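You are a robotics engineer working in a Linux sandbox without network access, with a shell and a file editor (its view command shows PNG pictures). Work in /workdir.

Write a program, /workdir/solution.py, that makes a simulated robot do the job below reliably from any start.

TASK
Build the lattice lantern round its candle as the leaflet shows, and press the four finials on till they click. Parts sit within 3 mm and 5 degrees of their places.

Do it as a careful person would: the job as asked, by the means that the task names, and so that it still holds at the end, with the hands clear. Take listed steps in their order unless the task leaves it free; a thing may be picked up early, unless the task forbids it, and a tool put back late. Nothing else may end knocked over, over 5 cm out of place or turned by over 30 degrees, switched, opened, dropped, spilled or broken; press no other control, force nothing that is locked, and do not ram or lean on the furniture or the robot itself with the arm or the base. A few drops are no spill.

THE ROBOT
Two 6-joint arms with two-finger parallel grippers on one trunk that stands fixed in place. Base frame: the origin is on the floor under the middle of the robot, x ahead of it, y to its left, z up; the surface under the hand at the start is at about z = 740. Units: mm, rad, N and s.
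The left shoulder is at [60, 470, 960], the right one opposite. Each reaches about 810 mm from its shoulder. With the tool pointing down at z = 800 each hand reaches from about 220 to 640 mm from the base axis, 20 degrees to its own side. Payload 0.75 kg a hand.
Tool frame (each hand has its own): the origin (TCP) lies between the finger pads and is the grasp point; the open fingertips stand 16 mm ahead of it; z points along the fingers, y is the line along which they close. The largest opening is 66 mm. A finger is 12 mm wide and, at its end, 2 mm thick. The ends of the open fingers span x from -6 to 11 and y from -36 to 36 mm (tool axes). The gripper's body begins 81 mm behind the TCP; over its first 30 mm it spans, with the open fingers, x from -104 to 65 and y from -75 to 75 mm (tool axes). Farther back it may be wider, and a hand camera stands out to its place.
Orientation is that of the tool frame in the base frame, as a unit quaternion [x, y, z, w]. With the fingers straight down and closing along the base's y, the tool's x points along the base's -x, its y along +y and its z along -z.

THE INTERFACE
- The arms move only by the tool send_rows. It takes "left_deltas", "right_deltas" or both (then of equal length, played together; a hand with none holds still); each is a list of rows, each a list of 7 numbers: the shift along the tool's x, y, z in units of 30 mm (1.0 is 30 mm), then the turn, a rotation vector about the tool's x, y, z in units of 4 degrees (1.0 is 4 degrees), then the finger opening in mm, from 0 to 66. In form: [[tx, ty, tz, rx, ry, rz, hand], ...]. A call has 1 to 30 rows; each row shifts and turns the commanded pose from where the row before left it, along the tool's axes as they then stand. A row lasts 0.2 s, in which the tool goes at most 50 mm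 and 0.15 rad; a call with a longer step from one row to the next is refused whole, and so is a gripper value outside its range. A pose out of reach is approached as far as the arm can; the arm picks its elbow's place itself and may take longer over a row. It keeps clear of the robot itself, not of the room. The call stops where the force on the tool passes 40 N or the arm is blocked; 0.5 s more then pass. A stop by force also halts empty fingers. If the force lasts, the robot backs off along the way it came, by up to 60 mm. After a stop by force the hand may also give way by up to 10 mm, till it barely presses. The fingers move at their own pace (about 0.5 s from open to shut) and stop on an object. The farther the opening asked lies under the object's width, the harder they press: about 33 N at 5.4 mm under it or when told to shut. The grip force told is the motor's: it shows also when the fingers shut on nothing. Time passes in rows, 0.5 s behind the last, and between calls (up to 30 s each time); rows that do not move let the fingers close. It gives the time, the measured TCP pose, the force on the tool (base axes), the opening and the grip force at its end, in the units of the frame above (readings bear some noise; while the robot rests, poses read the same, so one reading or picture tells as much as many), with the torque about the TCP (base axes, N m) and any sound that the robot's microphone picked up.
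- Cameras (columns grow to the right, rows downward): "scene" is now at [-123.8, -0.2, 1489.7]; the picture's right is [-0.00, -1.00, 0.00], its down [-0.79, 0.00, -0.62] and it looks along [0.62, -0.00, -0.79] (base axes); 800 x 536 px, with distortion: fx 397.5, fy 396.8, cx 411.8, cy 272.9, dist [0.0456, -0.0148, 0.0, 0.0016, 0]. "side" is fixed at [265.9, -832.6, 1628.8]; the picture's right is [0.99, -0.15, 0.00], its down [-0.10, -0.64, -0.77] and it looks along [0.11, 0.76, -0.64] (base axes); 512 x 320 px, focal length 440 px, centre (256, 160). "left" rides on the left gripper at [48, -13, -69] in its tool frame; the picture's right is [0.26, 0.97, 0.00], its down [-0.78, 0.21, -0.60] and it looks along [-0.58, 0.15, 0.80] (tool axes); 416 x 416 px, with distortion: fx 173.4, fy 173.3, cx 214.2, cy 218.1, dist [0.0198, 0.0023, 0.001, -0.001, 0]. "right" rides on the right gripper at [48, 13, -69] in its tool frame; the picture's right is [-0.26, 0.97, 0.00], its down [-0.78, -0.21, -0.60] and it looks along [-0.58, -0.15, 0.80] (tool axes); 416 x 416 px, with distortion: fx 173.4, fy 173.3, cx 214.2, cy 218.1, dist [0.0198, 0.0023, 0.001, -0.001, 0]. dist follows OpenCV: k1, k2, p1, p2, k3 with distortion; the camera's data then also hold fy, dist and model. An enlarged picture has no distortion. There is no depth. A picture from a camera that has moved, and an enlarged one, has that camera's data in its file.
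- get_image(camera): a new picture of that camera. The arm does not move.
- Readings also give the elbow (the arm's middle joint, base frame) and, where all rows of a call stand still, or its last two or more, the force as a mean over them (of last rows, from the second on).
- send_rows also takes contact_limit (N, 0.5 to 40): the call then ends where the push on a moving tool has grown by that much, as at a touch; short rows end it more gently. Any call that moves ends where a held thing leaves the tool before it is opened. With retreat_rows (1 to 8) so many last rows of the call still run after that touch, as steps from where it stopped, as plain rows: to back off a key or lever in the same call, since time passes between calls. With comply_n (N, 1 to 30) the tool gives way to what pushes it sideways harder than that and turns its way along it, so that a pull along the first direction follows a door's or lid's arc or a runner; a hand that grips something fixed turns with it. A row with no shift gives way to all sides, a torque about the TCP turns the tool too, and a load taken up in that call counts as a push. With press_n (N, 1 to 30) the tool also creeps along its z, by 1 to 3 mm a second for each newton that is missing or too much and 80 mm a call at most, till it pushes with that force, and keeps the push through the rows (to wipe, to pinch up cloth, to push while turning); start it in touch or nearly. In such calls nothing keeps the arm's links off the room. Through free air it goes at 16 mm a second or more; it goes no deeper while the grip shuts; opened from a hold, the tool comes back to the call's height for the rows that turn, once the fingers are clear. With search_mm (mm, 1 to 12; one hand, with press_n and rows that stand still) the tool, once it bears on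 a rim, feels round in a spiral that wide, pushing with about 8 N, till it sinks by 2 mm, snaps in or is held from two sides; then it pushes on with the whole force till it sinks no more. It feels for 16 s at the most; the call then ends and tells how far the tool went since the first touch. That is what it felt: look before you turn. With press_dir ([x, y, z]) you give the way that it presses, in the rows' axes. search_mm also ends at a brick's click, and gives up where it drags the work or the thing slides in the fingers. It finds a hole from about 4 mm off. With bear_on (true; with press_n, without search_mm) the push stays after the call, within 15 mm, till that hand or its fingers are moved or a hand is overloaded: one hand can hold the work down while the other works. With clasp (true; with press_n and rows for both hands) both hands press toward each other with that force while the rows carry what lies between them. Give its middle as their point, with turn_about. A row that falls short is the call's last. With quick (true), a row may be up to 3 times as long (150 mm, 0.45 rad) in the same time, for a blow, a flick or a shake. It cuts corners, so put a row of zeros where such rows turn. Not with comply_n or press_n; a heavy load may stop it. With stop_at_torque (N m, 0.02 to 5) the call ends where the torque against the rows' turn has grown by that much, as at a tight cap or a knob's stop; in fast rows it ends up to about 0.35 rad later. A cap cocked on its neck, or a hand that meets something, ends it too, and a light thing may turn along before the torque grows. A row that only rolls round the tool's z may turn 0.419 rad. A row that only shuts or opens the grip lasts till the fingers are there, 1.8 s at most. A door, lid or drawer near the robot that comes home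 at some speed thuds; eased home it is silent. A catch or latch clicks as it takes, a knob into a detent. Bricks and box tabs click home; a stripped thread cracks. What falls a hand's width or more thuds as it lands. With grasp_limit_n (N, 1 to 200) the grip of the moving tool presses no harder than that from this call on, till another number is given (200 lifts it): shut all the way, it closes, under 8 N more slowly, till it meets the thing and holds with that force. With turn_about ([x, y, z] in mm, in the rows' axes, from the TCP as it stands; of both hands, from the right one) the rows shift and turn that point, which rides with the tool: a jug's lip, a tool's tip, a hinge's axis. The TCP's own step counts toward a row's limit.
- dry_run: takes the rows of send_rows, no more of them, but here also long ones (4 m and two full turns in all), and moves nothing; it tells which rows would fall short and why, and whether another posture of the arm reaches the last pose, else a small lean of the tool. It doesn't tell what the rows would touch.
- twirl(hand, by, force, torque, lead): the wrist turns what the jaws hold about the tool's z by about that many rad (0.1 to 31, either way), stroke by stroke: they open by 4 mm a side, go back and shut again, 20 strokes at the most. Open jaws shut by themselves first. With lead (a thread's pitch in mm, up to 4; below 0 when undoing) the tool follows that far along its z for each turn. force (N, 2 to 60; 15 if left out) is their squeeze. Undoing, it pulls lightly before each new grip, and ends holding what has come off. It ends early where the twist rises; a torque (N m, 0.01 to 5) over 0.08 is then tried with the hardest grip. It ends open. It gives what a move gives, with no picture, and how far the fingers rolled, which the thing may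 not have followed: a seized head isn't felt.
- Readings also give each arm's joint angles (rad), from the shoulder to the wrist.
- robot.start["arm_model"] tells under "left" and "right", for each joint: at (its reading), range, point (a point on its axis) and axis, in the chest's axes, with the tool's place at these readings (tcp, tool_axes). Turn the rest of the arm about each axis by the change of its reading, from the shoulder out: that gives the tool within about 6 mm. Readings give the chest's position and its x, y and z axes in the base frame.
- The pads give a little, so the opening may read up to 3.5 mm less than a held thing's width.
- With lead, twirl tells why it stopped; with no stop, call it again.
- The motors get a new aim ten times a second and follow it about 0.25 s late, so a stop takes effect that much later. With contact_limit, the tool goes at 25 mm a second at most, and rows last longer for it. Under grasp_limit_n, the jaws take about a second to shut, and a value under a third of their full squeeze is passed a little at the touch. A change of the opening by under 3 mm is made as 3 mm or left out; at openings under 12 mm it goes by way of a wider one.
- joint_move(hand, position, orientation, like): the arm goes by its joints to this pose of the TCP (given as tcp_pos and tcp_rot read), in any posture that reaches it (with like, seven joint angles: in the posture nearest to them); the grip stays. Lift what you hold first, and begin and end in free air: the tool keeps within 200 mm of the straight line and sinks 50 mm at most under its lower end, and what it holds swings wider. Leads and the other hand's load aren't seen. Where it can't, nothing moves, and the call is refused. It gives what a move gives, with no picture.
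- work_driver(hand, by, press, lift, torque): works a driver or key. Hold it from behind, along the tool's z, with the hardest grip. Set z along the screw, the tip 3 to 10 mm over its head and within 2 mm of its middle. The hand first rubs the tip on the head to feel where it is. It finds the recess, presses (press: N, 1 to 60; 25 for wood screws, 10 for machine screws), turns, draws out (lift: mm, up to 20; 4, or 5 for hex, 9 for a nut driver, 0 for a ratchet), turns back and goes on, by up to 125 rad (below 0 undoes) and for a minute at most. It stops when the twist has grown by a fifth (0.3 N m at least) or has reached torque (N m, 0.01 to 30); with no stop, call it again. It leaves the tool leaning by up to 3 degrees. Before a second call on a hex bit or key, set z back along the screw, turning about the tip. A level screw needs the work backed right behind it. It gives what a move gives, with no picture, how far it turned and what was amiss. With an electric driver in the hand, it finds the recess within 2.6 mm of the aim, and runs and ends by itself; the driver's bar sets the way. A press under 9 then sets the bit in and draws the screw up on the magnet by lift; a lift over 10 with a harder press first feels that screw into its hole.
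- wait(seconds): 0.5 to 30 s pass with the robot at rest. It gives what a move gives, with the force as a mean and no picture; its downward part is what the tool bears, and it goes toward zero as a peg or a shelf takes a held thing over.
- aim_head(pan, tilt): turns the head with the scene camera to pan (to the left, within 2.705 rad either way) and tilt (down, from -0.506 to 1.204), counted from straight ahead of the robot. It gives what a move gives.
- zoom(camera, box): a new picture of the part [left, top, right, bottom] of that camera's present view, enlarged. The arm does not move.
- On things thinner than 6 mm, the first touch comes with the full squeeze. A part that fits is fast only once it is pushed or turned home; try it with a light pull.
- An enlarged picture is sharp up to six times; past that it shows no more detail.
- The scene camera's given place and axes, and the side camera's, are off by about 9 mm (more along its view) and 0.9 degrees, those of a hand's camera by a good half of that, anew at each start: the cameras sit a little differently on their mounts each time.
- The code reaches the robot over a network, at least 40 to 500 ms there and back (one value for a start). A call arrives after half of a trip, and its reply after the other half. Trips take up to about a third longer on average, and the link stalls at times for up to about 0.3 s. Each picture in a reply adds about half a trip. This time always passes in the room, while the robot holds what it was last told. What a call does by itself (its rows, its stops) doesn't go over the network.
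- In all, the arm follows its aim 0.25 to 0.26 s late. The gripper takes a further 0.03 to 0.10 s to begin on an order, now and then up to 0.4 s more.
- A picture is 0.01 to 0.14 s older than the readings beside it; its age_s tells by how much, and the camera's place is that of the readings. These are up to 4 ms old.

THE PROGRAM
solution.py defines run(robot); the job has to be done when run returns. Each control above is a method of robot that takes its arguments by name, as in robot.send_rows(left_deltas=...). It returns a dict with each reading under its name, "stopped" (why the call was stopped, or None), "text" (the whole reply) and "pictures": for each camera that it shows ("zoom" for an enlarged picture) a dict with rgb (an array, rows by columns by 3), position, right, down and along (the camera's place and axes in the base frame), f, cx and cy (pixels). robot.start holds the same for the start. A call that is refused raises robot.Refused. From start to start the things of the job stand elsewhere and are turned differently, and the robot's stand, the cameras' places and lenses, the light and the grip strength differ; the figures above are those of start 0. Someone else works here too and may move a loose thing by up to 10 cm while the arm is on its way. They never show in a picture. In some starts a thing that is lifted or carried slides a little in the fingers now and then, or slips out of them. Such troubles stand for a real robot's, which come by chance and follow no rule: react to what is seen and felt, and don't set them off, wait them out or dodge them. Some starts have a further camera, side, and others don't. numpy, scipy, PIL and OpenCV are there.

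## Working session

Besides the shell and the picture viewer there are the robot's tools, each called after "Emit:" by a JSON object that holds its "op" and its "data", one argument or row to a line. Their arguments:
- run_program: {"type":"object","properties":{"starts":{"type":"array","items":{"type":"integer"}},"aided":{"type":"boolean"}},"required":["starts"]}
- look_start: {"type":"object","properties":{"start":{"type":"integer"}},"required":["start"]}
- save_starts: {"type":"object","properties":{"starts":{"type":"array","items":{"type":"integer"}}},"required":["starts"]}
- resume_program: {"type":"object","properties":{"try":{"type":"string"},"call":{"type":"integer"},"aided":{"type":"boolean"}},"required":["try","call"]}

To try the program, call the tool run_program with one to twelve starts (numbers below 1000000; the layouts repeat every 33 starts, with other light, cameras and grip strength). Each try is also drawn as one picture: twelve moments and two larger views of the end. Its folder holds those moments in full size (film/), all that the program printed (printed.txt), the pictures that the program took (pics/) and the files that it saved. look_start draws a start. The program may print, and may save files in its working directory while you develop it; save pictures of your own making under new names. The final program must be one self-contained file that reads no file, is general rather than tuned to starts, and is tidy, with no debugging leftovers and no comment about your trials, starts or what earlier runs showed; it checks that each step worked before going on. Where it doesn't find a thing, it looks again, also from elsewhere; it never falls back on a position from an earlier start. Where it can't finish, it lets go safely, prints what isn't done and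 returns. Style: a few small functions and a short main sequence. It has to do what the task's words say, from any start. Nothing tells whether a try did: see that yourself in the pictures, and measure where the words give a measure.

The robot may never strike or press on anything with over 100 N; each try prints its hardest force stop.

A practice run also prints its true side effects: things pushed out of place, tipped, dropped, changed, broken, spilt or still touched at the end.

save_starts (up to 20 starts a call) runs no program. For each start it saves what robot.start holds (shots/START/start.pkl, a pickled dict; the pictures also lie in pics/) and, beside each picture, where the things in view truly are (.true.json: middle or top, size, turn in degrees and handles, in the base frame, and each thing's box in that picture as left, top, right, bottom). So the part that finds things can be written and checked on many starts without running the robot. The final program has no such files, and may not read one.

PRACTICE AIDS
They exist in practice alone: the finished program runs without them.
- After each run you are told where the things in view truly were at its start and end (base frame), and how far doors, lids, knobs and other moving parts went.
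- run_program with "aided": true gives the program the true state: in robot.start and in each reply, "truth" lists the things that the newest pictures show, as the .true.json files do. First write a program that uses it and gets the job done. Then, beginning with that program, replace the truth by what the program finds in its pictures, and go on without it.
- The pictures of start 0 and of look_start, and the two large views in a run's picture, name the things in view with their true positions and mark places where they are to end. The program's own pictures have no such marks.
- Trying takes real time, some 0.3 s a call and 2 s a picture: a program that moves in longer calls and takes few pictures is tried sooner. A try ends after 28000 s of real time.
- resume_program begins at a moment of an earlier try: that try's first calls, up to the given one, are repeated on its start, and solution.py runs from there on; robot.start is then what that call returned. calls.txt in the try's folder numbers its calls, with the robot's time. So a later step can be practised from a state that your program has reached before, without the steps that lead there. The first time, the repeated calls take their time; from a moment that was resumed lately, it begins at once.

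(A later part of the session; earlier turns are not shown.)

```bash
cd /workdir; sed -n 800,1320p solution.py
```

```text
        self.opening = min(self.width, 66.0)
        self.play, self.clicked, self.other, self.load, self.mishaps = PLAY.copy(), False, None, None, []
        self.lose_aim()

    def links(self, q):
        q = np.moveaxis(q * [self.sign, 1, 1, self.sign, 1, self.sign], -1, 0)
        elbow = pose(self.shoulder) @ turn("z", q[0]) @ turn("y", q[1]) @ pose(UPPER_ARM) @ turn("y", q[2])
        wrist = elbow @ shift(z=FOREARM) @ turn("z", q[3]) @ turn("y", q[4]) @ turn("z", q[5])
        return elbow, wrist @ shift(z=HAND)

    def nominal(self, q):
        return self.links(q)[1]

    def tool(self, q=None, errors=None):
        errors = self.errors if errors is None else errors
        return pose(errors[6:9]) @ self.nominal((self.q if q is None else q) + errors[:6])

    def camera(self, q=None, errors=None):
        return self.tool(q, errors) @ self.mount @ from_twist((self.errors if errors is None else errors)[9:])

    def joints_for(self, tool):
        """The joint readings that give a tool pose, or an array of them; a stretched elbow if out of reach."""
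        wrist = tool[..., :3, 3] - HAND * tool[..., :3, 2] - self.shoulder - self.errors[6:9]
        x, y, z = np.moveaxis(wrist, -1, 0)
        length, crook = np.linalg.norm(UPPER_ARM), np.arctan2(UPPER_ARM[0], UPPER_ARM[2])
        bend = np.arccos(np.clip((x * x + y * y + z * z - length ** 2 - FOREARM ** 2) / (2 * length * FOREARM), -1, 1))
        waist = np.arctan2(y, x)
        lift = np.arctan2(np.hypot(x, y), z) - np.arctan2(FOREARM * np.sin(bend), length + FOREARM * np.cos(bend))
        m = turn("y", -lift - bend) @ turn("z", -waist) @ tool
        q = np.stack([waist, lift - crook, bend + crook, np.arctan2(m[..., 1, 2], m[..., 0, 2]),
                      np.arccos(np.clip(m[..., 2, 2], -1, 1)), np.arctan2(m[..., 2, 1], -m[..., 2, 0])], -1)
        return q * [self.sign, 1, 1, self.sign, 1, self.sign] - self.errors[:6]

    def droop(self, q, point=(0, 0, -137), force=8.0, at_elbow=10.0):
        """How far the joints give under downward forces on hand and elbow, by default the arm's own weight."""
        elbow, tool = self.links(q[..., None, :] + 1e-5 * np.eye(7, 6))
        energy = force * apply(tool, [point])[..., 0, 2] + at_elbow * elbow[..., 2, 3]
        return (energy[..., 6:] - energy[..., :6]) / 1e-5 / STIFFNESS

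    def locate(self, told, doubt):
        """Corrects the joint readings, which are so doubtful, by a reading of the tool's pose."""
        back, noise = inv(self.nominal(self.q)), np.array([0.1] * 3 + [1e-3] * 3)
        rates = np.array([to_twist(back @ m) / noise for m in self.nominal(self.q + 1e-5 * np.eye(6))]).T / 1e-5
        self.q = self.q + np.linalg.solve(rates.T @ rates + np.eye(6) / doubt ** 2,
                                          rates.T @ (to_twist(back @ told) / noise))

    def read(self, reply):
        self.q = np.delete(np.array(reply[self.side + "_joint angles"], float), 2)
        self.width, self.reply = reply[self.side + "_grip_width"], reply
        axes = Rotation.from_quat(reply[self.side + "_tcp_rot"]).as_matrix()
        self.locate(pose(reply[self.side + "_tcp_pos"], axes), 6e-4)

    def send(self, aims):
        """One row for each aim."""
        path = np.vstack([self.aim, *aims])
        poses = self.nominal(path - self.droop(path))
        units = np.array([30.0] * 3 + [4 * DEG] * 3)
        rows = [[*map(float, to_twist(step) / units), float(self.opening)] for step in inv(poses[:-1]) @ poses[1:]]
        for first in range(0, len(rows), 30):
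            try:
                self.read(self.robot.send_rows(**{self.side + "_deltas": rows[first:first + 30]}))
            except self.robot.Refused as refusal:
                raise Trouble(refusal) from None
            heard = self.reply["text"].partition("heard:")[2].partition("\n")[0]
            for sound in re.findall("snap|click|pop", heard):
                self.clicked = sound != "pop"  # a finial pops as it comes loose again
            if self.reply["stopped"]:
                self.lose_aim()
                raise Trouble(self.reply["stopped"])
        self.aim = np.array(aims[-1])

    def lose_aim(self):
        self.aim = self.q.copy()
        self.doubt = np.array([np.diag([8e-3, 0.2 * play]) ** 2 for play in PLAY])

    def follow(self, path, speed=30.0, free=True):
        """Runs smoothly from where the arm is through these joint poses, at up to so many mm a row.

        Each joint is led by its play. In free air, what the joints did improves the estimate of it."""
        path = np.vstack([self.q, path])
        steps = np.array([apart(a, b) for a, b in zip(self.nominal(path[:-1]), self.nominal(path[1:]))])
        length = np.r_[0, np.cumsum(np.maximum(steps[:, 0] / speed, steps[:, 1] / min(0.11, speed / 200)) + 1e-9)]
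        calls = int(length[-1] / 17) + 1
        rows = int(length[-1] * 1.57 / calls) + 4 if calls == 1 else 30
        eased = (np.arange(calls)[:, None] + np.sin(np.arange(1, rows + 1) / rows * QUARTER) ** 2).ravel() / calls
        wanted = np.array([np.interp(eased * length[-1], length, q) for q in path.T]).T
        travel = np.ptp(path, axis=0)
        ways = np.sign(np.diff(np.vstack([path[0], wanted]), axis=0)) * np.minimum(travel / SCATTER, 1)
        leads = itertools.accumulate(ways * self.play, lambda a, b: 0.4 * a + 0.6 * b, initial=self.aim - self.q)
        self.send(wanted + list(leads)[1:])
        if free and np.linalg.norm(self.reply[self.side + "_force"]) < 12:
            self.learn_play(ways[-1], travel.max())

    def learn_play(self, way, travel):
        """A Kalman filter on each joint's aim and play; a joint that did not move tells little."""
        for j, noise in enumerate(np.where(abs(way) == 1, SCATTER, np.maximum(SCATTER, PLAY))):
            self.doubt[j] += np.diag([0.003 * travel + 4e-4, 0.01 * PLAY[j]]) ** 2
            surprise, effect = self.q[j] - self.aim[j] + way[j] * self.play[j], np.array([1, -way[j]])
            gain = self.doubt[j] @ effect / (effect @ self.doubt[j] @ effect + noise ** 2)
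            self.doubt[j] -= np.outer(gain, effect @ self.doubt[j])
            self.aim[j] += gain[0] * surprise
            self.play[j] = np.clip(self.play[j] + gain[1] * surprise, 0.3 * PLAY[j], 2.5 * PLAY[j])
        self.aim = np.clip(self.aim, self.q - 2 * self.play - 3 * SCATTER, self.q + 2 * self.play + 3 * SCATTER)

    def line(self, tool, speed=15.0, free=True):
        """Moves the tool straight to a pose."""
        start = self.tool()
        twist = to_twist(inv(start) @ tool)
        count = int(np.linalg.norm(twist[:3]) / 5 + np.linalg.norm(twist[3:]) / 0.05) + 1
        path = self.joints_for(np.array([start @ from_twist(twist * (k + 1) / count) for k in range(count)]))
        if path[:, 2].min() < 0.35 or abs(np.diff(np.vstack([self.q, path]), axis=0)).max() > 0.5:
            raise Trouble("a pose is out of reach")
        self.follow(path, speed, free)

    def settle(self, tool, tip=(0, 0, 0), within=(0.8, 0.8, 1.5)):
        """Corrects the pose until a point that rides with the tool is where it should be; false if held back."""
        for attempt in range(6):
            miss = apply(self.tool(), tip) - apply(tool, tip)
            if (abs(miss) < within).all():
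                break
            if attempt and np.linalg.norm(miss) > 7:
                return False
            self.line(tool, 5.0)
        return True

    def press(self, tool, tip, force):
        """Aims each joint so far past a tool pose that a point pushes straight down with this force."""
        q = self.joints_for(tool)
        lead = self.droop(q, tip, force, 0)
        aim = q + lead + self.play * np.tanh(3 * lead / self.play)
        self.send([*np.linspace(self.aim, aim, 6)[1:], aim])

    def grip(self, opening):
        self.opening = float(np.clip(opening, 0, 66))
        self.send([self.aim] * 3)

    def relax(self):
        """Takes the load off the joints, so that the hand neither creeps on nor jumps when it opens."""
        self.send([*np.linspace(self.aim, self.q, 4)[1:], self.q])

    def view(self, points=None, margin=8):
        """The hand camera's picture of these points, or of all that it sees."""
        self.lens.pose, size = self.camera(), np.array(self.lens.image.shape[1::-1])
        pixels = np.clip([[0, 0], size] if points is None else self.lens.project(points), 8, size - 8)
        half = np.clip(np.ptp(pixels, axis=0).max() / 2 + margin, size[0] / 12, size[0] / 2)
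        middle = np.clip((pixels.min(0) + pixels.max(0)) / 2, half, size - half)
        box = [int(v) for v in (*(middle - half), *(middle + half))]
        view = View(self.robot.zoom(camera=self.side, box=box)["pictures"]["zoom"])
        self.locate(view.pose @ inv(self.mount), 0.02)  # the joints creep while the arm rests
        view.pose = self.camera()
        return view

    def body(self):
        """The shapes and poses of hand and forearm."""
        elbow = pose(self.errors[6:9]) @ self.links(self.q + self.errors[:6])[0]
        return [(hand_shape(self.width), self.tool()), (FOREARM_SHAPE, elbow)]

    def holding(self):
        return [(self.load.shape, self.tool() @ self.load.hold)] if self.load else []

    def spheres(self, q, *openings):
        """Centres and radii of spheres that cover hand and forearm, for an array of joint poses."""
        elbow, tool = (pose(self.errors[6:9]) @ link for link in self.links(q + self.errors[:6]))
        hand = np.unique(np.vstack([hand_spheres(opening, self.sign) for opening in openings]), axis=0)
        forearm = apply(elbow, [(0, 0, z) for z in range(60, 280, 40)])
        return np.concatenate([apply(tool, hand[:, :3]), forearm], -2), np.r_[hand[:, 3], [38] * 6]


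# ---------------------------------------------------------------- moving about without touching

def obstacles(bench, *left_out):
    """The things, with the table, the robot's deck, the leaflet behind and what stands on the next table."""
    room = (Shape().block(2000, TABLE - 100, TABLE).block((200, 700), TABLE, 845)
            .block((600, 300), TABLE, TABLE + 45, (600, bench.high[1] + 335)))
    return [*bench.placed(*left_out), (room, np.eye(4)), (LEAFLET, bench.leaflet @ shift(z=5))]


def clearance(centres, radii, placed):
    """For each set of spheres, its distance from the nearest thing, up to 30 mm."""
    gaps = np.full(centres.shape[:-1], 30.0)
    for shape, where in placed:
        corners = corners_of([(shape, where)])
        near = ((centres > corners.min(0) - 68) & (centres < corners.max(0) + 68)).all(-1)
        gaps[near] = np.minimum(gaps[near], shape.distance(apply(inv(where), centres[near]))
                                - np.broadcast_to(radii, gaps.shape)[near])
    return gaps.min(-1)


def slack(q):
    """How far joint poses are inside the ranges."""
    return np.minimum(q - LOWEST, HIGHEST - q).min(-1)


def route(arm, goal, placed):
    """Joint poses from the arm's to the goal that keep it and its load clear, also of the other arm."""
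    def gaps_along(path):
        gaps = clearance(*arm.spheres(path, max(arm.width, 1)), placed)
        if arm.load:
            points = np.vstack([arm.load.shape.points[::3], *arm.load.shape.hulls])
            gaps = np.minimum(gaps, clearance(apply(arm.tool(path) @ arm.load.hold, points), 0, placed))
        return gaps

    placed, ends = [*placed, *arm.other.body(), *arm.other.holding()], np.array([arm.q, goal])
    allowed = np.minimum(gaps_along(ends), 20) - 1
    rng = np.random.default_rng(0)
    raises = rng.uniform((-0.15, -0.9, -0.1, 0, -0.4, 0), (0.15, -0.2, 0.6, 0, 0.2, 0), (200, 2, 6))
    raises *= np.maximum(rng.uniform(-0.2, 1, (200, 2, 1)), 0)
    best = (-np.inf, 0, None)
    for raised in sorted(raises, key=lambda option: abs(option).sum()):
        vias = np.vstack([arm.q, np.clip(ends + raised, np.minimum(LOWEST, ends), np.maximum(HIGHEST, ends)), goal])
        path = np.vstack([np.linspace(a, b, int((abs(b - a) * LEVERS).max() / 10) + 2)[1:]
                          for a, b in zip(vias, vias[1:])])
        gaps, from_ends = gaps_along(path), (abs(path[:, None] - ends) * LEVERS).max(2)
        spare = (gaps - np.minimum((allowed + 0.2 * from_ends).min(1), 19)).min()
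        if spare > best[0]:
            best = (spare, gaps.min(), path)
        if spare >= 0:
            break
    if best[1] < min(allowed.min() - 2, 4):
        raise Trouble("there is no clear way")
    return best[2]


def travel(arm, tool, placed):
    arm.follow(route(arm, arm.joints_for(tool), placed), 25 if arm.load else 35)


def parked(arm):
    return shift(240, -540 * arm.sign, 1080) @ turn("y", np.pi)


def park(arm, bench):
    """Takes the arm aside; where that fails, it rises a little and tries again."""
    for attempt in range(4):
        with contextlib.suppress(Trouble):
            if attempt:
                arm.line(shift(z=25) @ arm.tool(), 10, free=False)
        with contextlib.suppress(Trouble):
            if apart(arm.tool(), parked(arm))[0] > 60:
                travel(arm, parked(arm), obstacles(bench))
            return
    raise Trouble(f"the {arm.side} arm cannot get clear")


def clear_the_view(arm):
    """Folds the arm aside before anything is known about the table: up first, then round."""
    goal = arm.joints_for(parked(arm))
    above = np.r_[arm.q[0], goal[1:]]
    arm.follow(np.vstack([np.linspace(arm.q, above, 20), np.linspace(above, goal, 20)]))


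# ---------------------------------------------------------------- learning an arm's errors

PRIOR = np.r_[[0.035] * 6, 15, 15, 6, 3, 3, 3, [0.5 * DEG] * 3]


def camera_rates(arm, q):
    back = inv(arm.camera(q))
    return np.array([to_twist(back @ arm.camera(q, arm.errors + step)) for step in np.diag(PRIOR) * 1e-3]).T * 1e3


def lookouts(arm, targets, distances, placed, count=500, tilt=1.0, ahead=-15):
    """Joint poses in which the hand camera sees one of the targets, well clear of everything."""
    rng = np.random.default_rng(1)
    tools = (turn("z", rng.uniform(-np.pi, np.pi, count)) @ turn("y", np.pi - rng.uniform(0, tilt, count))
             @ turn("z", rng.uniform(-np.pi, np.pi, count)))
    aims = tools[:, :3, 2] * rng.uniform(*distances, (count, 1)) + ahead * tools[:, :3, 0]
    tools[:, :3, 3] = np.array(targets)[rng.integers(len(targets), size=count)] - aims
    q = arm.joints_for(tools)
    q = q[(slack(q) > 0.05) & (abs(q[:, 3]) < 1.5)]
    return q[clearance(*arm.spheres(q, 66), placed) > 29]


def fit_errors(arm, looks, expected):
    """Fits the arm's errors to (joints, camera pose, weight) looks; gives their information and each misfit."""
    for _ in range(3):
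        known, pull, misfits = np.eye(15), (expected - arm.errors) / PRIOR, []
        for q, seen, weight in looks:
            rate, miss = camera_rates(arm, q), to_twist(inv(arm.camera(q)) @ seen)
            known += rate.T @ weight @ rate
            pull += rate.T @ weight @ miss
            misfits.append(miss @ weight @ miss)
        arm.errors = arm.errors + PRIOR * np.linalg.solve(known, pull)
    return known, misfits


def calibrate(arm, bench):
    """Looks at the racks and the base from several sides, and fits the arm's errors to what it saw."""
    marks = bench.placed("loose")
    targets = [middle_of([mark]) for mark in marks if mark[0] in (BASE, POST_RACK, PANE_RACK)]
    options = list(lookouts(arm, targets, (180, 230), obstacles(bench), 1200))[:120]
    rates = [camera_rates(arm, q) for q in options]
    floor, expected = np.diag(spread(0.4, 0.4, 0.4, 0.12, 0.12, 0.12) ** 2), arm.errors
    known, looks = np.eye(15), []
    for _ in range(20):
        gains = [np.linalg.slogdet(known + r.T @ inv(floor) @ r)[1] - abs(q - arm.q).sum() / 2
                 for q, r in zip(options, rates)]
        goal, _ = options.pop(np.argmax(gains)), rates.pop(np.argmax(gains))
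        travel(arm, arm.tool(goal), obstacles(bench))
        view, rate = arm.view(), camera_rates(arm, arm.q)
        sigma = np.sqrt(np.diag(rate @ inv(known) @ rate.T + 4 * floor))
        cover = [*arm.body(), *bench.placed("fixed", "racked", "built")]
        move, quality, information = max((match([view], marks, view.pose, sigma * scale, cover) for scale in (1, 2)),
                                         key=lambda fit: fit[1])
        if quality > 0.45:
            looks.append((arm.q, inv(move) @ view.pose, inv(inv(information + np.diag(sigma ** -2)) + floor)))
            known, misfits = fit_errors(arm, looks, expected)
            while len(looks) > 3 and max(misfits) > 40:
                del looks[np.argmax(misfits)]
                known, misfits = fit_errors(arm, looks, expected)
        if len(looks) == 7:
            return
    raise Trouble(f"the {arm.side} hand's camera could not be matched to the table")


# ---------------------------------------------------------------- choosing hand, grip and place

def pinches(spots, yaws, tilts, beyond=5.0):
    """Tool poses in a part's frame whose fingertips reach so far beyond a spot on it."""
    return np.array([yaw @ pose(spot) @ turn("y", np.pi - tilt * DEG) @ shift(z=beyond - 16)
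                     for yaw in yaws for spot in spots for tilt in tilts])


class Handling:
    """How a part is held: the turns that leave it the same, its grips, its width between the fingers,
    their room to either side, and how deep it goes into its place."""

    def __init__(self, twins, grips, width, room, depth, best_tilt=10):
        self.twins, self.grips, self.width, self.opening, self.depth = twins, grips, width, width + 2 * room, depth
        self.rise = depth + (12 if depth > 100 else 20)
        x, _, z = apply(grips, [(0, 0, 11)])[:, 0].T
        self.costs = ((np.arccos(-grips[:, 2, 2]) / DEG - best_tilt) / 45) ** 2 + (x / 35) ** 2 + (z - z.min()) / 14


HANDLING = {
    BASE: Handling(SQUARE, np.vstack([pinches([(0, 0, 22.7 + 5 * np.sin(tilt * DEG))], ROUND[:6], [tilt], 0)
                                      for tilt in range(0, 61, 10)]), 58, 4, 0),
    SOCKET: Handling(ROUND, pinches([(0, 0, 15)], ROUND[:1], range(0, 61, 10)), 48, 8, 6),
    CANDLE: Handling(ROUND, pinches([(0, 0, 30), (0, 0, 37)], ROUND[:1], range(0, 71, 10)), 37, 9, 19),
    POST: Handling(SQUARE[:1], pinches([(0, 0, 102), (0, 0, 112)], SQUARE, range(0, 61, 5)), 20, 7, 15),
    PANE: Handling(SQUARE[::2], pinches([(x, 0, z) for x in (-39, -19.5, 0, 19.5) for z in (108, 116, 124)],
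                                        SQUARE[:1], range(0, 65, 4)), 5, 7, 130),
    CROWN: Handling(SQUARE, pinches([(x, y, 7) for x in (-15, 0, 15) for y in (-53, 53)], SQUARE[:1],
                                    range(0, 51, 10), 4.0), 34, 8, 25),
    GRILLE: Handling(SQUARE, pinches([(0, 0, 22)], ROUND[:6], range(0, 61, 10)), 20, 8, 6),
    FINIAL: Handling(ROUND, np.vstack([pinches([(0, 0, 10)], ROUND[:1], range(0, 141, 10), 3.0),
                                       pinches([(0, 0, 10)], ROUND[:1], range(80, 141, 15), 3.0) @ SQUARE[2]]),
                     18, 7, 11, 50)}
# The fingertips astride a finial's round cap, and so far above it.
HOVER = 5.0
ASTRIDE = Handling(ROUND, np.array([shift(z=17.2 + HOVER) @ turn("x", lean * DEG) @ turn("y", np.pi + tilt * DEG)
                                    @ shift(-1, 0, -21.7) for lean in range(-24, 25, 4) for tilt in (-8, 0, 8)]),
                   8, 0, 0, 0)
ASTRIDE.costs += 30 * ASTRIDE.grips[:, 2, 0] ** 2 + 6 * ASTRIDE.grips[:, 2, 1] ** 2
STAND_OFF = 44.0
LIFT = 42.0
REGRASP = 2.0  # the cost of putting a part down and taking it anew


def grip_costs(arms, how, where, rise, *groups):
    """For each arm, twin and grip on a part at this pose: what it costs to get there, to back off and
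    to rise from there, and then what each group of obstacles adds."""
    tools = where @ how.twins[:, None] @ how.grips
    tools = np.array([tools, tools @ shift(z=-15), tools @ shift(z=-STAND_OFF),
                      shift(z=min(rise, 20)) @ tools, shift(z=rise) @ tools])
    costs = np.zeros((1 + len(groups), len(arms), *tools.shape[1:3]))
    for k, arm in enumerate(arms):
        q = arm.joints_for(tools)
        spare = slack(q).min(0)
        able = (spare > 0) & (np.ptp(q, axis=0).max(-1) < 1.0)
        costs[0, k] = np.where(able, 12 * np.maximum(0.45 - spare, 0) ** 2 + how.costs / 2, np.inf)
        for tool in arm.mishaps:
            costs[0, k] += 2 * np.exp(-np.square((tools[0] - tool) * [3, 3, 3, 1 / 40]).sum((-2, -1)))
        for first in range(0, able.sum() if groups else 0, 300):
            twins, grips = np.argwhere(able)[first:first + 300].T
            spheres = arm.spheres(q[:, twins, grips], how.width, how.opening)
            for cost, placed in zip(costs[1:, k], groups):
                gap = clearance(*spheres, placed).min(0)
                cost[twins, grips] = np.where(gap > 1, (np.maximum(9 - gap, 0) / 6) ** 2, np.inf)
    return costs


class Move:
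    """The cheapest way to take a thing and to put it at a goal with one grip."""

    def __init__(self, arms, thing, how, goal, taking, putting):
        costs = taking.min(1) + putting.min(1)
        a, g = np.unravel_index(costs.argmin(), costs.shape)
        first, last = how.twins[taking[a, :, g].argmin()], how.twins[putting[a, :, g].argmin()]
        self.arm, self.thing, self.how, self.cost = arms[a], thing, how, costs[a, g]
        self.grip, self.goal = first @ how.grips[g], goal @ last @ inv(first)


def spare_places(bench, shape, keep_free):
    """Where a part can be put down: in its rack, or on the bare table near the robot."""
    if shape in RACKS:
        return bench.slots(shape)
    radius = np.linalg.norm(corners_of([(shape, np.eye(4))])[:, :2], axis=1).max()
    cells = GRID[::5, ::5].reshape(-1, 3) + [0, 0, TABLE + 8]
    inside = np.minimum(cells[:, :2] - bench.low, bench.high - cells[:, :2]).min(1) > max(0.7 * radius + 15, 50)
    gaps = np.min([bench.room[::5, ::5].ravel()] + [other.distance(apply(inv(where), cells))
                                                    for other, where in [*bench.placed(), *keep_free]], 0)
    reach = np.hypot(cells[:, 0] - 60, abs(cells[:, 1]) - 470)
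    merit = np.where(inside & (gaps > radius + min(15, 250 / radius)) & bench.shows(cells),
                     np.minimum(gaps - radius, 55) - abs(reach - 420) / 6, -np.inf)
    places = []
    while merit.max() > -np.inf and len(places) < 5:
        places.append(shift(*cells[merit.argmax(), :2]))
        merit[np.linalg.norm(cells - cells[merit.argmax()], axis=1) < 70] = -np.inf
    return [place @ rest for place in places for rest in PUT_DOWN[shape]]


def awkward_moves(bench, arms, finial, places):
    """Moves for a finial that the usual grips do not reach: the best of many skewed ones, by its sides or ends."""
    rng, count, placed = np.random.default_rng(0), 20000, obstacles(bench, finial)
    for quarter, width, middles, limits in ((0, 18, (6, 15), (15, 33, 45)), (1, 25, (12, 13), (55, 18, 12))):
        roll, yaw, pitch = (rng.uniform(-1, 1, (count, 3)) * limits).T * DEG
        grips = (turn("z", roll) @ turn("x", yaw) @ turn("y", QUARTER + pitch) @ shift(z=quarter - 14)
                 @ SQUARE[quarter + 2 * rng.integers(2, size=count)])
        grips[:, 2, 3] += rng.uniform(*middles, count)
        how = Handling(ROUND[:1], grips, width, 6, 0, 90)
        costs = grip_costs(arms, how, finial.pose, LIFT, placed).sum(0) + quarter
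        best = np.argsort(costs.min((0, 1)))[:40]
        how = Handling(ROUND[:1], grips[best], width, 6, 0, 90)
        for place in places:
            yield Move(arms, finial, how, place, costs[..., best], grip_costs(arms, how, place, LIFT, placed).sum(0))


def next_move(bench, arms, parts, seats, keep_free=()):
    """The first move of the cheapest order in which like parts get to their seats, directly or by way of
    a spare place. With something to keep free, it is the move to a spare place."""
    shape, places = parts[0].shape, [part.pose for part in parts] + seats
    how, starts, ends = HANDLING[shape], frozenset(range(len(parts))), frozenset(range(len(parts), len(places)))
    groups = [obstacles(bench, *parts)] + [[(shape, place)] for place in places]
    places += spare_places(bench, shape, keep_free)

    @functools.lru_cache(None)
    def costs_at(k):
        return grip_costs(arms, how, places[k], how.rise if k in ends else LIFT, *groups)

    @functools.lru_cache(None)
    def among(k, others):
        taken = any(np.linalg.norm((places[k] - places[i])[:3, 3]) < 15 for i in others)
        return costs_at(k)[[0, 1] + [2 + i for i in others]].sum(0) + (np.inf if taken else 0)

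    @functools.lru_cache(None)
    def leg(i, j, others):
        return (among(i, others).min(1) + among(j, others).min(1)).min()

    @functools.lru_cache(None)
    def cheapest(filled):
        orders = []
        for i, j in itertools.product(filled & starts, ends - filled):
            others = filled - {i}
            ways = [(np.inf if keep_free else leg(i, j, others), j)]
            if ways[0][0] > REGRASP + 1:
                ways += [(leg(i, k, others) + min(leg(k, j, others), 20 if keep_free else np.inf) + REGRASP, k)
                         for k in range(len(groups) - 1, len(places))]
            cost, first = min(ways)
            orders.append((min(cost, 50 + len(filled & starts)) + cheapest(others | {j})[0], i, first))
        return min(orders, default=(0,))

    _, i, j = cheapest(starts)
    move = Move(arms, parts[i], how, places[j], among(i, starts - {i}), among(j, starts - {i}))
    if keep_free and j in ends:
        move.cost = np.inf
    if shape is FINIAL and (move.cost == np.inf or among(i, starts - {i}).min() > 4):
        options = [move, *awkward_moves(bench, arms, parts[i], places[len(groups) - 1:])]
        move = min(options, key=lambda option: option.cost)
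    if move.cost == np.inf:
        raise Trouble(f"no hand can move the {shape.name}")
    return move


def pressing_move(bench, arms, finial):
    costs = grip_costs(arms, ASTRIDE, finial.pose, 5, obstacles(bench, finial)).sum(0)
    if costs.min() == np.inf:
        raise Trouble("no hand can press a finial")
    return Move(arms, finial, ASTRIDE, finial.pose, costs, costs)


def slide_path(start, goal):
    angle, way = heading(goal @ inv(start)), (goal - start)[:3, 3] * [1, 1, 0]
    return [pose(start[:3, 3] + share * way) @ turn("z", share * angle) @ pose(axes=start[:3, :3])
            for share in np.linspace(0, 1, 12)]


def gap_to_base(path, thing):
    points = apply(inv(np.array(path)), apply(thing.pose, thing.shape.points))
    return BASE.distance(points * [1, 1, 0] + [0, 0, 9]).min()


def in_the_way(bench, path):
    """The loose things that the base would touch on this path, or that no hand could get at beside the lantern."""
    return [thing for thing in bench.all("loose")
            if gap_to_base(path, thing) < min(8, gap_to_base(path[:1], thing) - 0.5)
            or gap_to_base(path[-1:], thing) < {FINIAL: 50, GRILLE: 25}.get(thing.shape, 12)]


def rate_sites(bench, arms):
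    """Sites for the base between the racks, each with the cost of putting in posts and panes there."""
    racks = bench.all(POST_RACK, PANE_RACK)
    middle = np.mean([rack.pose[1, 3] for rack in racks]) + 20
    for x, y, angle in itertools.product((95, 115, 135), range(-40, 41, 20), np.arange(6) * 15 * DEG):
        site, total = shift(bench.low[0] + x, middle + y, TABLE) @ turn("z", angle), 0
        if any(gap_to_base([site], rack) < 8 for rack in racks):
            continue
        for shape, groups in ((POST, []), (PANE, [[(POST, site @ seat) for seat in SEATS[POST]]])):
            how, starts = HANDLING[shape], [thing.pose for thing in bench.all(shape)] + bench.slots(shape)
            takings, puttings = (np.array([grip_costs(arms, how, at, rise, *groups).sum(0).min(1) for at in places])
                                 for places, rise in ((starts, LIFT), (site @ np.array(SEATS[shape]), how.rise)))
            direct = np.minimum((takings[:, None] + puttings).min((2, 3)), 50)
            costs = np.minimum(direct[:4], direct.min(0) + 2 * REGRASP)
            total += costs[linear_sum_assignment(costs)].sum()
        yield total, site


def next_site_move(bench, arms, sites):
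    """The next move toward the best site that can be cleared: of a thing that is in the way, or of the base."""
    start, how, options = bench.base.pose, HANDLING[BASE], []
    for total, site in sites:
```

```bash
cd /workdir; sed -n 1320,1731p solution.py
```

```text
    for total, site in sites:
        path = slide_path(start, min(site @ SQUARE, key=lambda twin: apart(start, twin)[1]))
        if all(gap_to_base(path, rack) > 2 for rack in bench.all(POST_RACK, PANE_RACK)):
            options.append((total + 0.7 * len(in_the_way(bench, path)), path))
    for _, path in sorted(options, key=lambda option: option[0]):
        site, blocking = path[-1], in_the_way(bench, path)
        placed = obstacles(bench, bench.base, *blocking)
        costs = sum(grip_costs(arms, how, where, 5, placed).sum(0) for where in (start, site))
        if costs.min() == np.inf:
            continue
        if not blocking:
            return Move(arms, bench.base, how, site, costs, costs)
        keep_free = [(BASE, where) for where in path] + [(Shape().block(110, 0, 22), site)]
        for thing in blocking:
            with contextlib.suppress(Trouble):
                return next_move(bench, arms, [thing], [site @ SEATS[thing.shape][0]], keep_free)
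    raise Trouble("the base cannot be brought within reach")


# ---------------------------------------------------------------- taking and putting

def sight(bench, arm, thing):
    """The pose of a thing as this arm reckons it, from its hand's camera; it is matched with what it sits in."""
    group, sigma = [thing], PROPPED if thing.shape is CROWN else ON_TABLE
    if thing.state == "racked":
        group = [part for part in bench.all(thing.shape) if part.state == "racked"] + bench.all(RACKS[thing.shape][0])
    if thing.state == "built" and thing.shape is FINIAL:
        group += bench.all(CROWN)
    if len(group) > 1:
        sigma = spread(2.5, 2.5, 2, 0.4, 0.4, 0.4)
    body, known = [(part.shape, part.pose) for part in group], [*arm.body(), *bench.placed(*group)]
    view, pivot = arm.view(corners_of([(thing.shape, thing.pose)]), 35), pose(middle_of([(thing.shape, thing.pose)]))
    move, quality, _ = fit = match([view], body, pivot, sigma, known)
    if thing.state == "loose" and thing.shape is FINIAL:
        reverse = thing.pose @ shift(z=25) @ turn("x", np.pi)
        if evidence(match([view], [(FINIAL, reverse)], pivot, sigma, known)) > evidence(fit):
            quality = 0
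    if quality < (0.3 if thing.state == "built" and thing.shape is FINIAL else 0.38):
        if thing.state == "loose":
            bench.things.remove(thing)
            bench.search_missing(arm, arm.view(), arm.body())
        raise Trouble(f"the {thing.shape.name} is not where it was")
    return move @ thing.pose


def holds(move):
    return move.arm.opening == 0 and max(move.how.width - 4.5, 2) < move.arm.width < move.how.opening - 2


def approach(bench, move):
    """Brings the open hand to its grip on a thing, guided by its camera; gives the thing's pose."""
    arm, thing = move.arm, move.thing
    arm.grip(move.how.opening)
    travel(arm, thing.pose @ move.grip @ shift(z=-STAND_OFF), obstacles(bench))
    where = sight(bench, arm, thing)
    for back in (STAND_OFF, 22, 0):
        tool = where @ move.grip @ shift(z=-back)
        arm.line(tool, 6)
        if apart(arm.tool(), tool)[0] > 8 or back == 0 and not arm.settle(tool):
            raise Trouble(f"the {arm.side} hand is held back")
    return where


def grasp(bench, move):
    """Closes the hand on a thing; gives the thing's pose in the hand."""
    where = approach(bench, move)
    hold = inv(move.arm.tool()) @ where
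    move.arm.grip(0)
    if not holds(move):
        raise Trouble(f"the fingers did not close on the {move.thing.shape.name}")
    return shift(y=-(hold @ move.grip)[1, 3]) @ hold


PADS = shift(z=9)
# How far the seat, the part in the fingers and the watching camera may be from where they are thought to be.
DOUBTS = np.r_[spread(4, 4, 1.2, 0.4, 0.4, 1.5), spread(2, 0.3, 2, 0.6, 6, 0.6), spread(2, 2, 2, 0.5, 0.5, 0.5)]
BIAS = np.diag(spread(0.12, 0.12, 0.12, 0.08, 0.08, 0.08) ** 2)  # what even a perfect match may be off by


class Load:
    """A part in a hand, on its way to a goal. Poses are as that arm reckons them: the offset leads there
    from the bench's frame, the skew from the other arm's, and the hold is the part's pose in the hand."""

    def __init__(self, bench, move):
        self.bench, self.arm, self.shape = bench, move.arm, move.thing.shape
        self.foot = (0, 0, -15 if self.shape is POST else 0)
        self.first_hold, self.slips = grasp(bench, move), np.zeros((3, 6))
        self.aim_at(move.thing.pose)

    def aim_at(self, goal):
        """Notes the things that the part goes into at its goal, how deep, and where its foot enters."""
        self.goal, self.seat, self.depth, self.outcome = goal, [], 0, "put"
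        x, y, z = apply(inv(self.bench.base.pose), goal[:3, 3])
        if max(abs(x), abs(y)) < 75 and z > 15:
            self.seat, self.depth, self.outcome = self.bench.all("built"), HANDLING[self.shape].depth, "built"
        elif any(apart(slot, goal)[0] < 8 for slot in self.bench.slots(self.shape)):
            self.seat, self.depth = self.bench.all(RACKS[self.shape][0], "racked"), 15 if self.shape is POST else 30
        self.mouth = shift(z=self.depth) @ goal @ pose(self.foot)
        self.correct(self.slips * [[-1], [0], [-1]])

    def correct(self, step):
        self.slips += step.reshape(3, 6)
        self.offset, slid, self.skew = (pivot @ from_twist(slip) @ inv(pivot)
                                        for pivot, slip in zip((self.mouth, PADS, self.mouth), self.slips))
        self.hold = slid @ self.first_hold

    def over(self, height, aside=(0, 0)):
        """The tool pose that puts the part so far over its goal."""
        return shift(*aside, height) @ self.offset @ self.goal @ inv(self.hold)

    def miss(self):
        """How far the part's foot is from its goal sideways and upward, and how much the part is tilted."""
        now, goal = self.arm.tool() @ self.hold, self.offset @ self.goal
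        way = apply(now, self.foot) - apply(goal, self.foot)
        return np.hypot(*way[:2]), way[2], np.linalg.norm(now[:3, 2] - goal[:3, 2])

    def watch(self):
        """Brings the other hand's camera to where it sees the most of the part; gives the arms that see it."""
        def merit(eye):
            rays = (points - eye) / np.linalg.norm(points - eye, axis=1, keepdims=True)
            return ConvexHull(np.vstack([rays, [0, 0, 0]])).volume * in_sight(eye, points, cover).mean() ** 2

        watcher, cover = self.arm.other, self.arm.body() + self.bench.placed()
        points = apply(self.arm.tool() @ self.hold, self.shape.points[self.shape.points[:, 2] < 50])
        swept = [part for down in np.linspace(0, self.depth + 22, 3)
                 for part in moved(shift(z=-down), self.arm.body() + self.arm.holding())]
        options = lookouts(watcher, [self.mouth[:3, 3]], (110, 240), obstacles(self.bench) + swept, 4000, 1.35, 20)[:80]
        self.arm.relax()
        for q in sorted(options, key=lambda q: -merit(watcher.camera(q)[:3, 3]))[:3]:
            with contextlib.suppress(Trouble):
                travel(watcher, watcher.tool(q), obstacles(self.bench))
                watcher.relax()
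                return [watcher, self.arm]
        return [self.arm]

    def views(self, eyes, points):
        views = [eye.view(points) for eye in eyes]
        for eye, view in zip(eyes, views):
            view.pose = view.pose if eye is self.arm else self.skew @ view.pose
        return views

    def cover(self):
        """What may hide part or seat, but for these two themselves."""
        return (self.arm.body() + moved(self.skew, self.arm.other.body())
                + moved(self.offset, self.bench.placed(*self.seat)))

    def has_slid(self, eyes):
        """Whether the part fits the pictures clearly better lower down in the fingers; the hold then follows it."""
        part, pads = self.arm.holding(), self.arm.tool() @ PADS
        views = self.views(eyes, corners_of(part + moved(shift(z=-20), part)))
        cover = self.cover() + moved(self.offset, [(thing.shape, thing.pose) for thing in self.seat])
        fits = []
        for slide in (shift(z=-down) for down in range(0, 26, 5)):
            matches = [match([view], moved(slide, part), pads, DOUBTS[6:12] + SLIGHT / 3, cover) for view in views]
            move = max(matches, key=lambda fit: fit[1])[0] @ slide
            fits.append((np.mean([fit[1] for fit in matches]), move))
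        quality, move = max(fits, key=lambda fit: fit[0])
        if quality < max(fits[0][0] + 0.05, 0.35) or (pads - move @ pads)[2, 3] < 3:
            return False
        self.first_hold = inv(self.arm.tool()) @ move @ self.arm.tool() @ self.hold
        self.correct(-self.slips)
        return True

    def locate(self, eyes):
        seen = self.look(eyes)
        if not (self.look(eyes) if self.has_slid(eyes) else seen) and self.seat:
            raise Trouble(f"the {self.shape.name} and its place cannot be seen")

    def look(self, eyes):
        """Corrects offset, hold and skew by these arms' pictures; tells whether part and seat were both seen."""
        arm, region = self.arm, abs(corners_of([(self.shape, np.eye(4))])).max(0) * [1, 1, 0] + [30, 30, 45]
        views = self.views(eyes, apply(self.mouth, list(itertools.product(*zip(region, -region)))))
        known, pull_back, seen = np.diag(DOUBTS ** -2), -self.slips.ravel() / DOUBTS ** 2, [not self.seat, False]
        for (eye, view), k in itertools.product(zip(eyes, views), (0, 1)):
            bodies = [moved(self.offset, [(thing.shape, thing.pose) for thing in self.seat]), arm.holding()]
            pivot, effect = (self.offset @ self.mouth, arm.tool() @ PADS)[k], np.eye(6, 18, 6 * k)
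            if eye is not arm:
                effect[:, 12:], view.pose = -carried(self.mouth, pivot), self.skew @ eye.camera()
            sigma = np.sqrt(np.diag(effect @ inv(known) @ effect.T))
            move, quality, information = refine(view, bodies[k], pivot, sigma, bodies[1 - k] + self.cover())
            if quality > FOUND:
                weight = effect.T @ np.linalg.solve(np.eye(6) + information @ BIAS, information)
                known, seen[k] = known + weight @ effect, True
                self.correct(np.linalg.solve(known, weight @ to_twist(inv(pivot) @ move @ pivot)))
        self.correct(np.linalg.solve(known, pull_back))
        return all(seen)

    def enters(self, eyes, aside):
        """Lowers the part from over its goal; tells whether it has gone in, a wide part with all its corners."""
        start = self.over(self.depth + 3, aside)
        self.arm.line(start, 3)
        if not self.arm.settle(start, apply(self.hold, self.foot), (0.6, 0.6, 2)):
            return False
        self.arm.line(self.over(max(self.depth - 7, 0), aside), 2, free=False)
        if self.miss()[1] > self.depth - 1.8 or self.shape not in (PANE, CROWN):
            return self.miss()[1] < self.depth - 1.8
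        self.look(eyes)
        sideways, height, tilt = self.miss()
        return sideways < 2.5 and height + 50 * tilt < self.depth - 1.2

    def slides_down(self):
        for height in np.linspace(self.depth - 7, 0, (self.depth + 22) // 30 + 1)[1:]:
            self.arm.line(self.over(height), 2 if self.depth < 30 else 6, free=False)
            if self.miss()[1] > height + 7:
                return False
        return True

    def press_home(self, eyes):
        """Presses the part down lightly; tells whether it is seated."""
        for force in (4, 9):
            self.arm.press(self.over(0), apply(self.hold, self.foot), force)
            if self.arm.clicked or self.miss()[1] < (3 if self.shape is FINIAL else 1.5):
                break
        self.arm.relax()
        self.look(eyes)
        _, height, tilt = self.miss()
        return height < min(self.depth / 2, 6) and tilt < (8 if self.shape is FINIAL else 3) * DEG

    def insert(self, beside):
        """Tries until the part has gone into its place, with a new look and a slightly other aim each time."""
        eyes, jams = self.watch(), 0
        inward = (self.arm.shoulder - self.goal[:3, 3])[:2]
        inward *= 0.4 / np.linalg.norm(inward)  # a sinking hand drifts away from its shoulder
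        for attempt in range(16):
            self.locate(eyes)
            if attempt == 0 and any(beside):
                self.arm.line(self.over(self.depth + 6, beside), 5)
            spiral = 0.25 * np.sqrt(max(attempt - 3, 0)) * np.array([np.cos(2.4 * attempt), np.sin(2.4 * attempt)])
            entered = self.enters(eyes, inward + spiral)
            if entered and self.slides_down() and self.press_home(eyes) or self.arm.clicked:
                return
            jams += entered and self.miss()[1] < min(self.depth / 2, 20)
            if jams == 2:
                raise Stuck(f"the {self.shape.name} does not go right home")
            self.lift(self.depth + 8)
        raise Trouble(f"the {self.shape.name} does not go in")

    def lift(self, height):
        """Draws the part straight up, if it is at its goal, until it is so high over it."""
        sideways, above, _ = self.miss()
        if sideways < 25 and above < height:
            tool = shift(z=height - above) @ self.arm.tool() if sideways > 8 else self.over(height)
            self.arm.line(tool, 6, free=False)

    def put(self, goal):
        """Carries the part to a goal; a pane arrives beside the posts' dowels, which leave it little room."""
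        self.aim_at(goal)
        distance, height = (22, 14) if self.depth > 100 else (0, 22)
        beside = distance * goal[:2, 1] * np.sign(goal[:3, 1] @ (self.arm.shoulder - goal[:3, 3]))
        travel(self.arm, self.over(self.depth + height, beside), obstacles(self.bench))
        if self.seat:
            self.insert(beside)
        else:
            self.locate([self.arm])
            self.arm.line(self.over(4), 4)
            self.arm.line(self.over(-0.5), 2, free=False)

    def put_back(self, origin):
        """Returns the part to where it was, or at least lowers it until it rests on something."""
        try:
            self.lift(self.depth + 12)
            park(self.arm.other, self.bench)
            self.put(origin)
        except Trouble:
            height = np.inf
            while self.arm.tool()[2, 3] < height - 3:
                height = self.arm.tool()[2, 3]
                self.arm.line(shift(z=-8) @ self.arm.tool(), 3, free=False)


def carry(bench, move):
    """Takes a part to its goal."""
    arm, thing, origin, load = move.arm, move.thing, move.thing.pose, Load(bench, move)
    thing.state, arm.load = "held", load
    try:
        load.lift(max(LIFT, load.depth + 12))
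        load.put(move.goal)
        thing.pose, thing.state = move.goal, load.outcome
    except Trouble as trouble:
        if holds(move) and not (arm.clicked or isinstance(trouble, Stuck)):
            with contextlib.suppress(Trouble):
                load.put_back(origin)
        thing.pose = min(origin, move.goal, key=lambda place: apart(place, arm.tool() @ load.hold)[0])
        thing.state = "put"
        raise
    finally:
        arm.load = None


def slide_base(bench, move):
    arm = move.arm
    hold = grasp(bench, move)
    path = np.array(slide_path(arm.tool() @ hold, move.goal))
    arm.follow(arm.joints_for(shift(z=3) @ path @ inv(hold)), 10, free=False)
    arm.line(shift(z=-0.5) @ move.goal @ inv(hold), 3, free=False)
    bench.base.pose = move.goal


def press_on(bench, move):
    """Presses a finial down, harder and harder until it clicks."""
    arm, tips = move.arm, (0, 0, 16)
    approach(bench, move)
    above = sight(bench, arm, move.thing) @ move.grip
    arm.settle(above, tips, (0.7, 0.7, 2))
    arm.line(shift(z=1 - HOVER) @ above, 1.5, free=False)
    for force in (8, 13, 18, 23, 27, 31):
        if arm.clicked:
            return
        sunk = np.clip((above - arm.tool())[2, 3], HOVER - 2, HOVER + 5)
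        arm.press(shift(z=-sunk) @ above, tips, force)
    if not arm.clicked:
        raise Trouble("there was no click")


def perform(bench, action, move):
    """Makes a move, takes the hands away and looks at the result. Grips that failed are avoided from then on."""
    arm, thing, doubtful = move.arm, move.thing, [move.thing]
    arm.clicked = False
    try:
        action(bench, move)
    except Trouble as trouble:
        print(f"Handling the {thing.shape.name}: {trouble}.")
        arm.mishaps.append((move.goal if thing.state == "put" else thing.pose) @ move.grip)
        doubtful = bench.all(thing.shape)
    with contextlib.suppress(Trouble):
        arm.relax()
    for _ in range(2):
        with contextlib.suppress(Trouble):
            arm.grip(move.how.opening)
            break
    with contextlib.suppress(Trouble):
        arm.line(arm.tool() @ shift(z=-STAND_OFF), 10, free=False)
    thing.clicked = arm.clicked
    park(arm.other, bench)
    park(arm, bench)
    bench.survey(doubtful)


# ---------------------------------------------------------------- the job

def look_around(bench, arms, shape):
    """Searches with the hands' cameras for a part that the head's does not show."""
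    for x, y in itertools.product((0.8, 0.25), (0.15, 0.5, 0.85)):
        arm, spot = arms[y < 0.6], np.r_[bench.low + (x, y) * (bench.high - bench.low), TABLE]
        options = lookouts(arm, [spot], (200, 240), obstacles(bench))
        if len(options):
            travel(arm, arm.tool(options[arm.camera(options)[:, 2, 2].argmin()]), obstacles(bench))
            bench.search_missing(arm, arm.view(), arm.body())
            park(arm, bench)
        if any(thing.state != "built" for thing in bench.all(shape)):
            return
    raise Trouble(f"a {shape.name} was not found")


def find_bench(robot):
    for pan, tilt in ((0.0, 0.9), (0.12, 0.8), (-0.12, 1.0)):
        with contextlib.suppress(Trouble):
            return Bench(robot, pan, tilt)
    raise Trouble("the racks, the base or the leaflet were not found")


def bring_base_near(bench, arms):
    """Clears the way and slides the base to where the hands reach all round it."""
    sites = list(rate_sites(bench, arms))
    for _ in range(14):
        move = next_site_move(bench, arms, sites)
        perform(bench, slide_base if move.thing is bench.base else carry, move)
        distance, angle = apart(bench.base.pose, move.goal)
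        if move.thing is bench.base and distance < 12 and angle < 8 * DEG:
            return
    raise Trouble("the base could not be brought near")


def assemble(bench, arms, shape):
    """Fills all seats of one kind of part, and presses each finial on until it clicks."""
    for _ in range(8 + 4 * len(SEATS[shape])):
        parts = [thing for thing in bench.all(shape) if thing.state != "built"]
        unclicked = [thing for thing in bench.all(shape) if shape is FINIAL and thing.state == "built"
                     and not thing.clicked and thing.presses < 3]
        if unclicked:
            unclicked[0].presses += 1
            perform(bench, press_on, pressing_move(bench, arms, unclicked[0]))
        elif not bench.free_seats(shape):
            return
        elif parts:
            perform(bench, carry, next_move(bench, arms, parts, bench.free_seats(shape)))
        else:
            look_around(bench, arms, shape)
    raise Trouble(f"a {shape.name} could not be put in its place")


def run(robot):
    arms, left_to_do = [Arm(robot, side) for side in ("left", "right")], list(SEATS)
    arms[0].other, arms[1].other = arms[::-1]
    try:
        for arm in arms:
            clear_the_view(arm)
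        bench = find_bench(robot)
        for arm in arms:
            arm.errors[6:9] = arms[0].errors[6:9]
            calibrate(arm, bench)
            park(arm, bench)
        bench.survey()
        bring_base_near(bench, arms)
        while left_to_do:
            assemble(bench, arms, left_to_do[0])
            del left_to_do[0]
    except Trouble as trouble:
        print(f"Stopped: {trouble}. Not done: {', '.join(shape.name for shape in left_to_do)}.")
        return
    silent = sum(not finial.clicked for finial in bench.all(FINIAL))
    print(f"Not done: {silent} of the finials did not click." if silent else "The lantern is built.")
```

```bash
cd /workdir; cat runs/034_start228/printed.txt; ls runs/034_start228 runs/034_start228/film; cat runs/034_start225/printed.txt
```

```text
Handling the base: stopped in row 21 (left hand): the held thing left the tool; the commanded pose is now the measured one.
Handling the finial: the finial is not where it was.
Handling the finial: the fingers did not close on the finial.
Stopped: no hand can move the finial. Not done: finial, grille.
runs/034_start228:
calls.txt
film
film.png
pics
printed.txt
solution.py

runs/034_start228/film:
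00_0s.png
01_53s.png
02_123s.png
03_225s.png
04_400s.png
05_628s.png
06_976s.png
07_1206s.png
08_1487s.png
09_1835s.png
10_2391s.png
11_2846s.png
Handling the socket: the socket is not where it was.
Handling the socket: the socket is not where it was.
Handling the candle: the candle is not where it was.
Handling the pane: the pane does not go right home.
Handling the crown: the left hand is held back.
Handling the crown: the crown is not where it was.
Handling the finial: the finial is not where it was.
Handling the finial: the finial is not where it was.
Handling the grille: the grille is not where it was.
Handling the grille: the grille is not where it was.
Handling the grille: the grille is not where it was.
Handling the grille: the grille is not where it was.
Handling the grille: the grille is not where it was.
Handling the grille: the grille is not where it was.
Handling the grille: the grille is not where it was.
The lantern is built.
```

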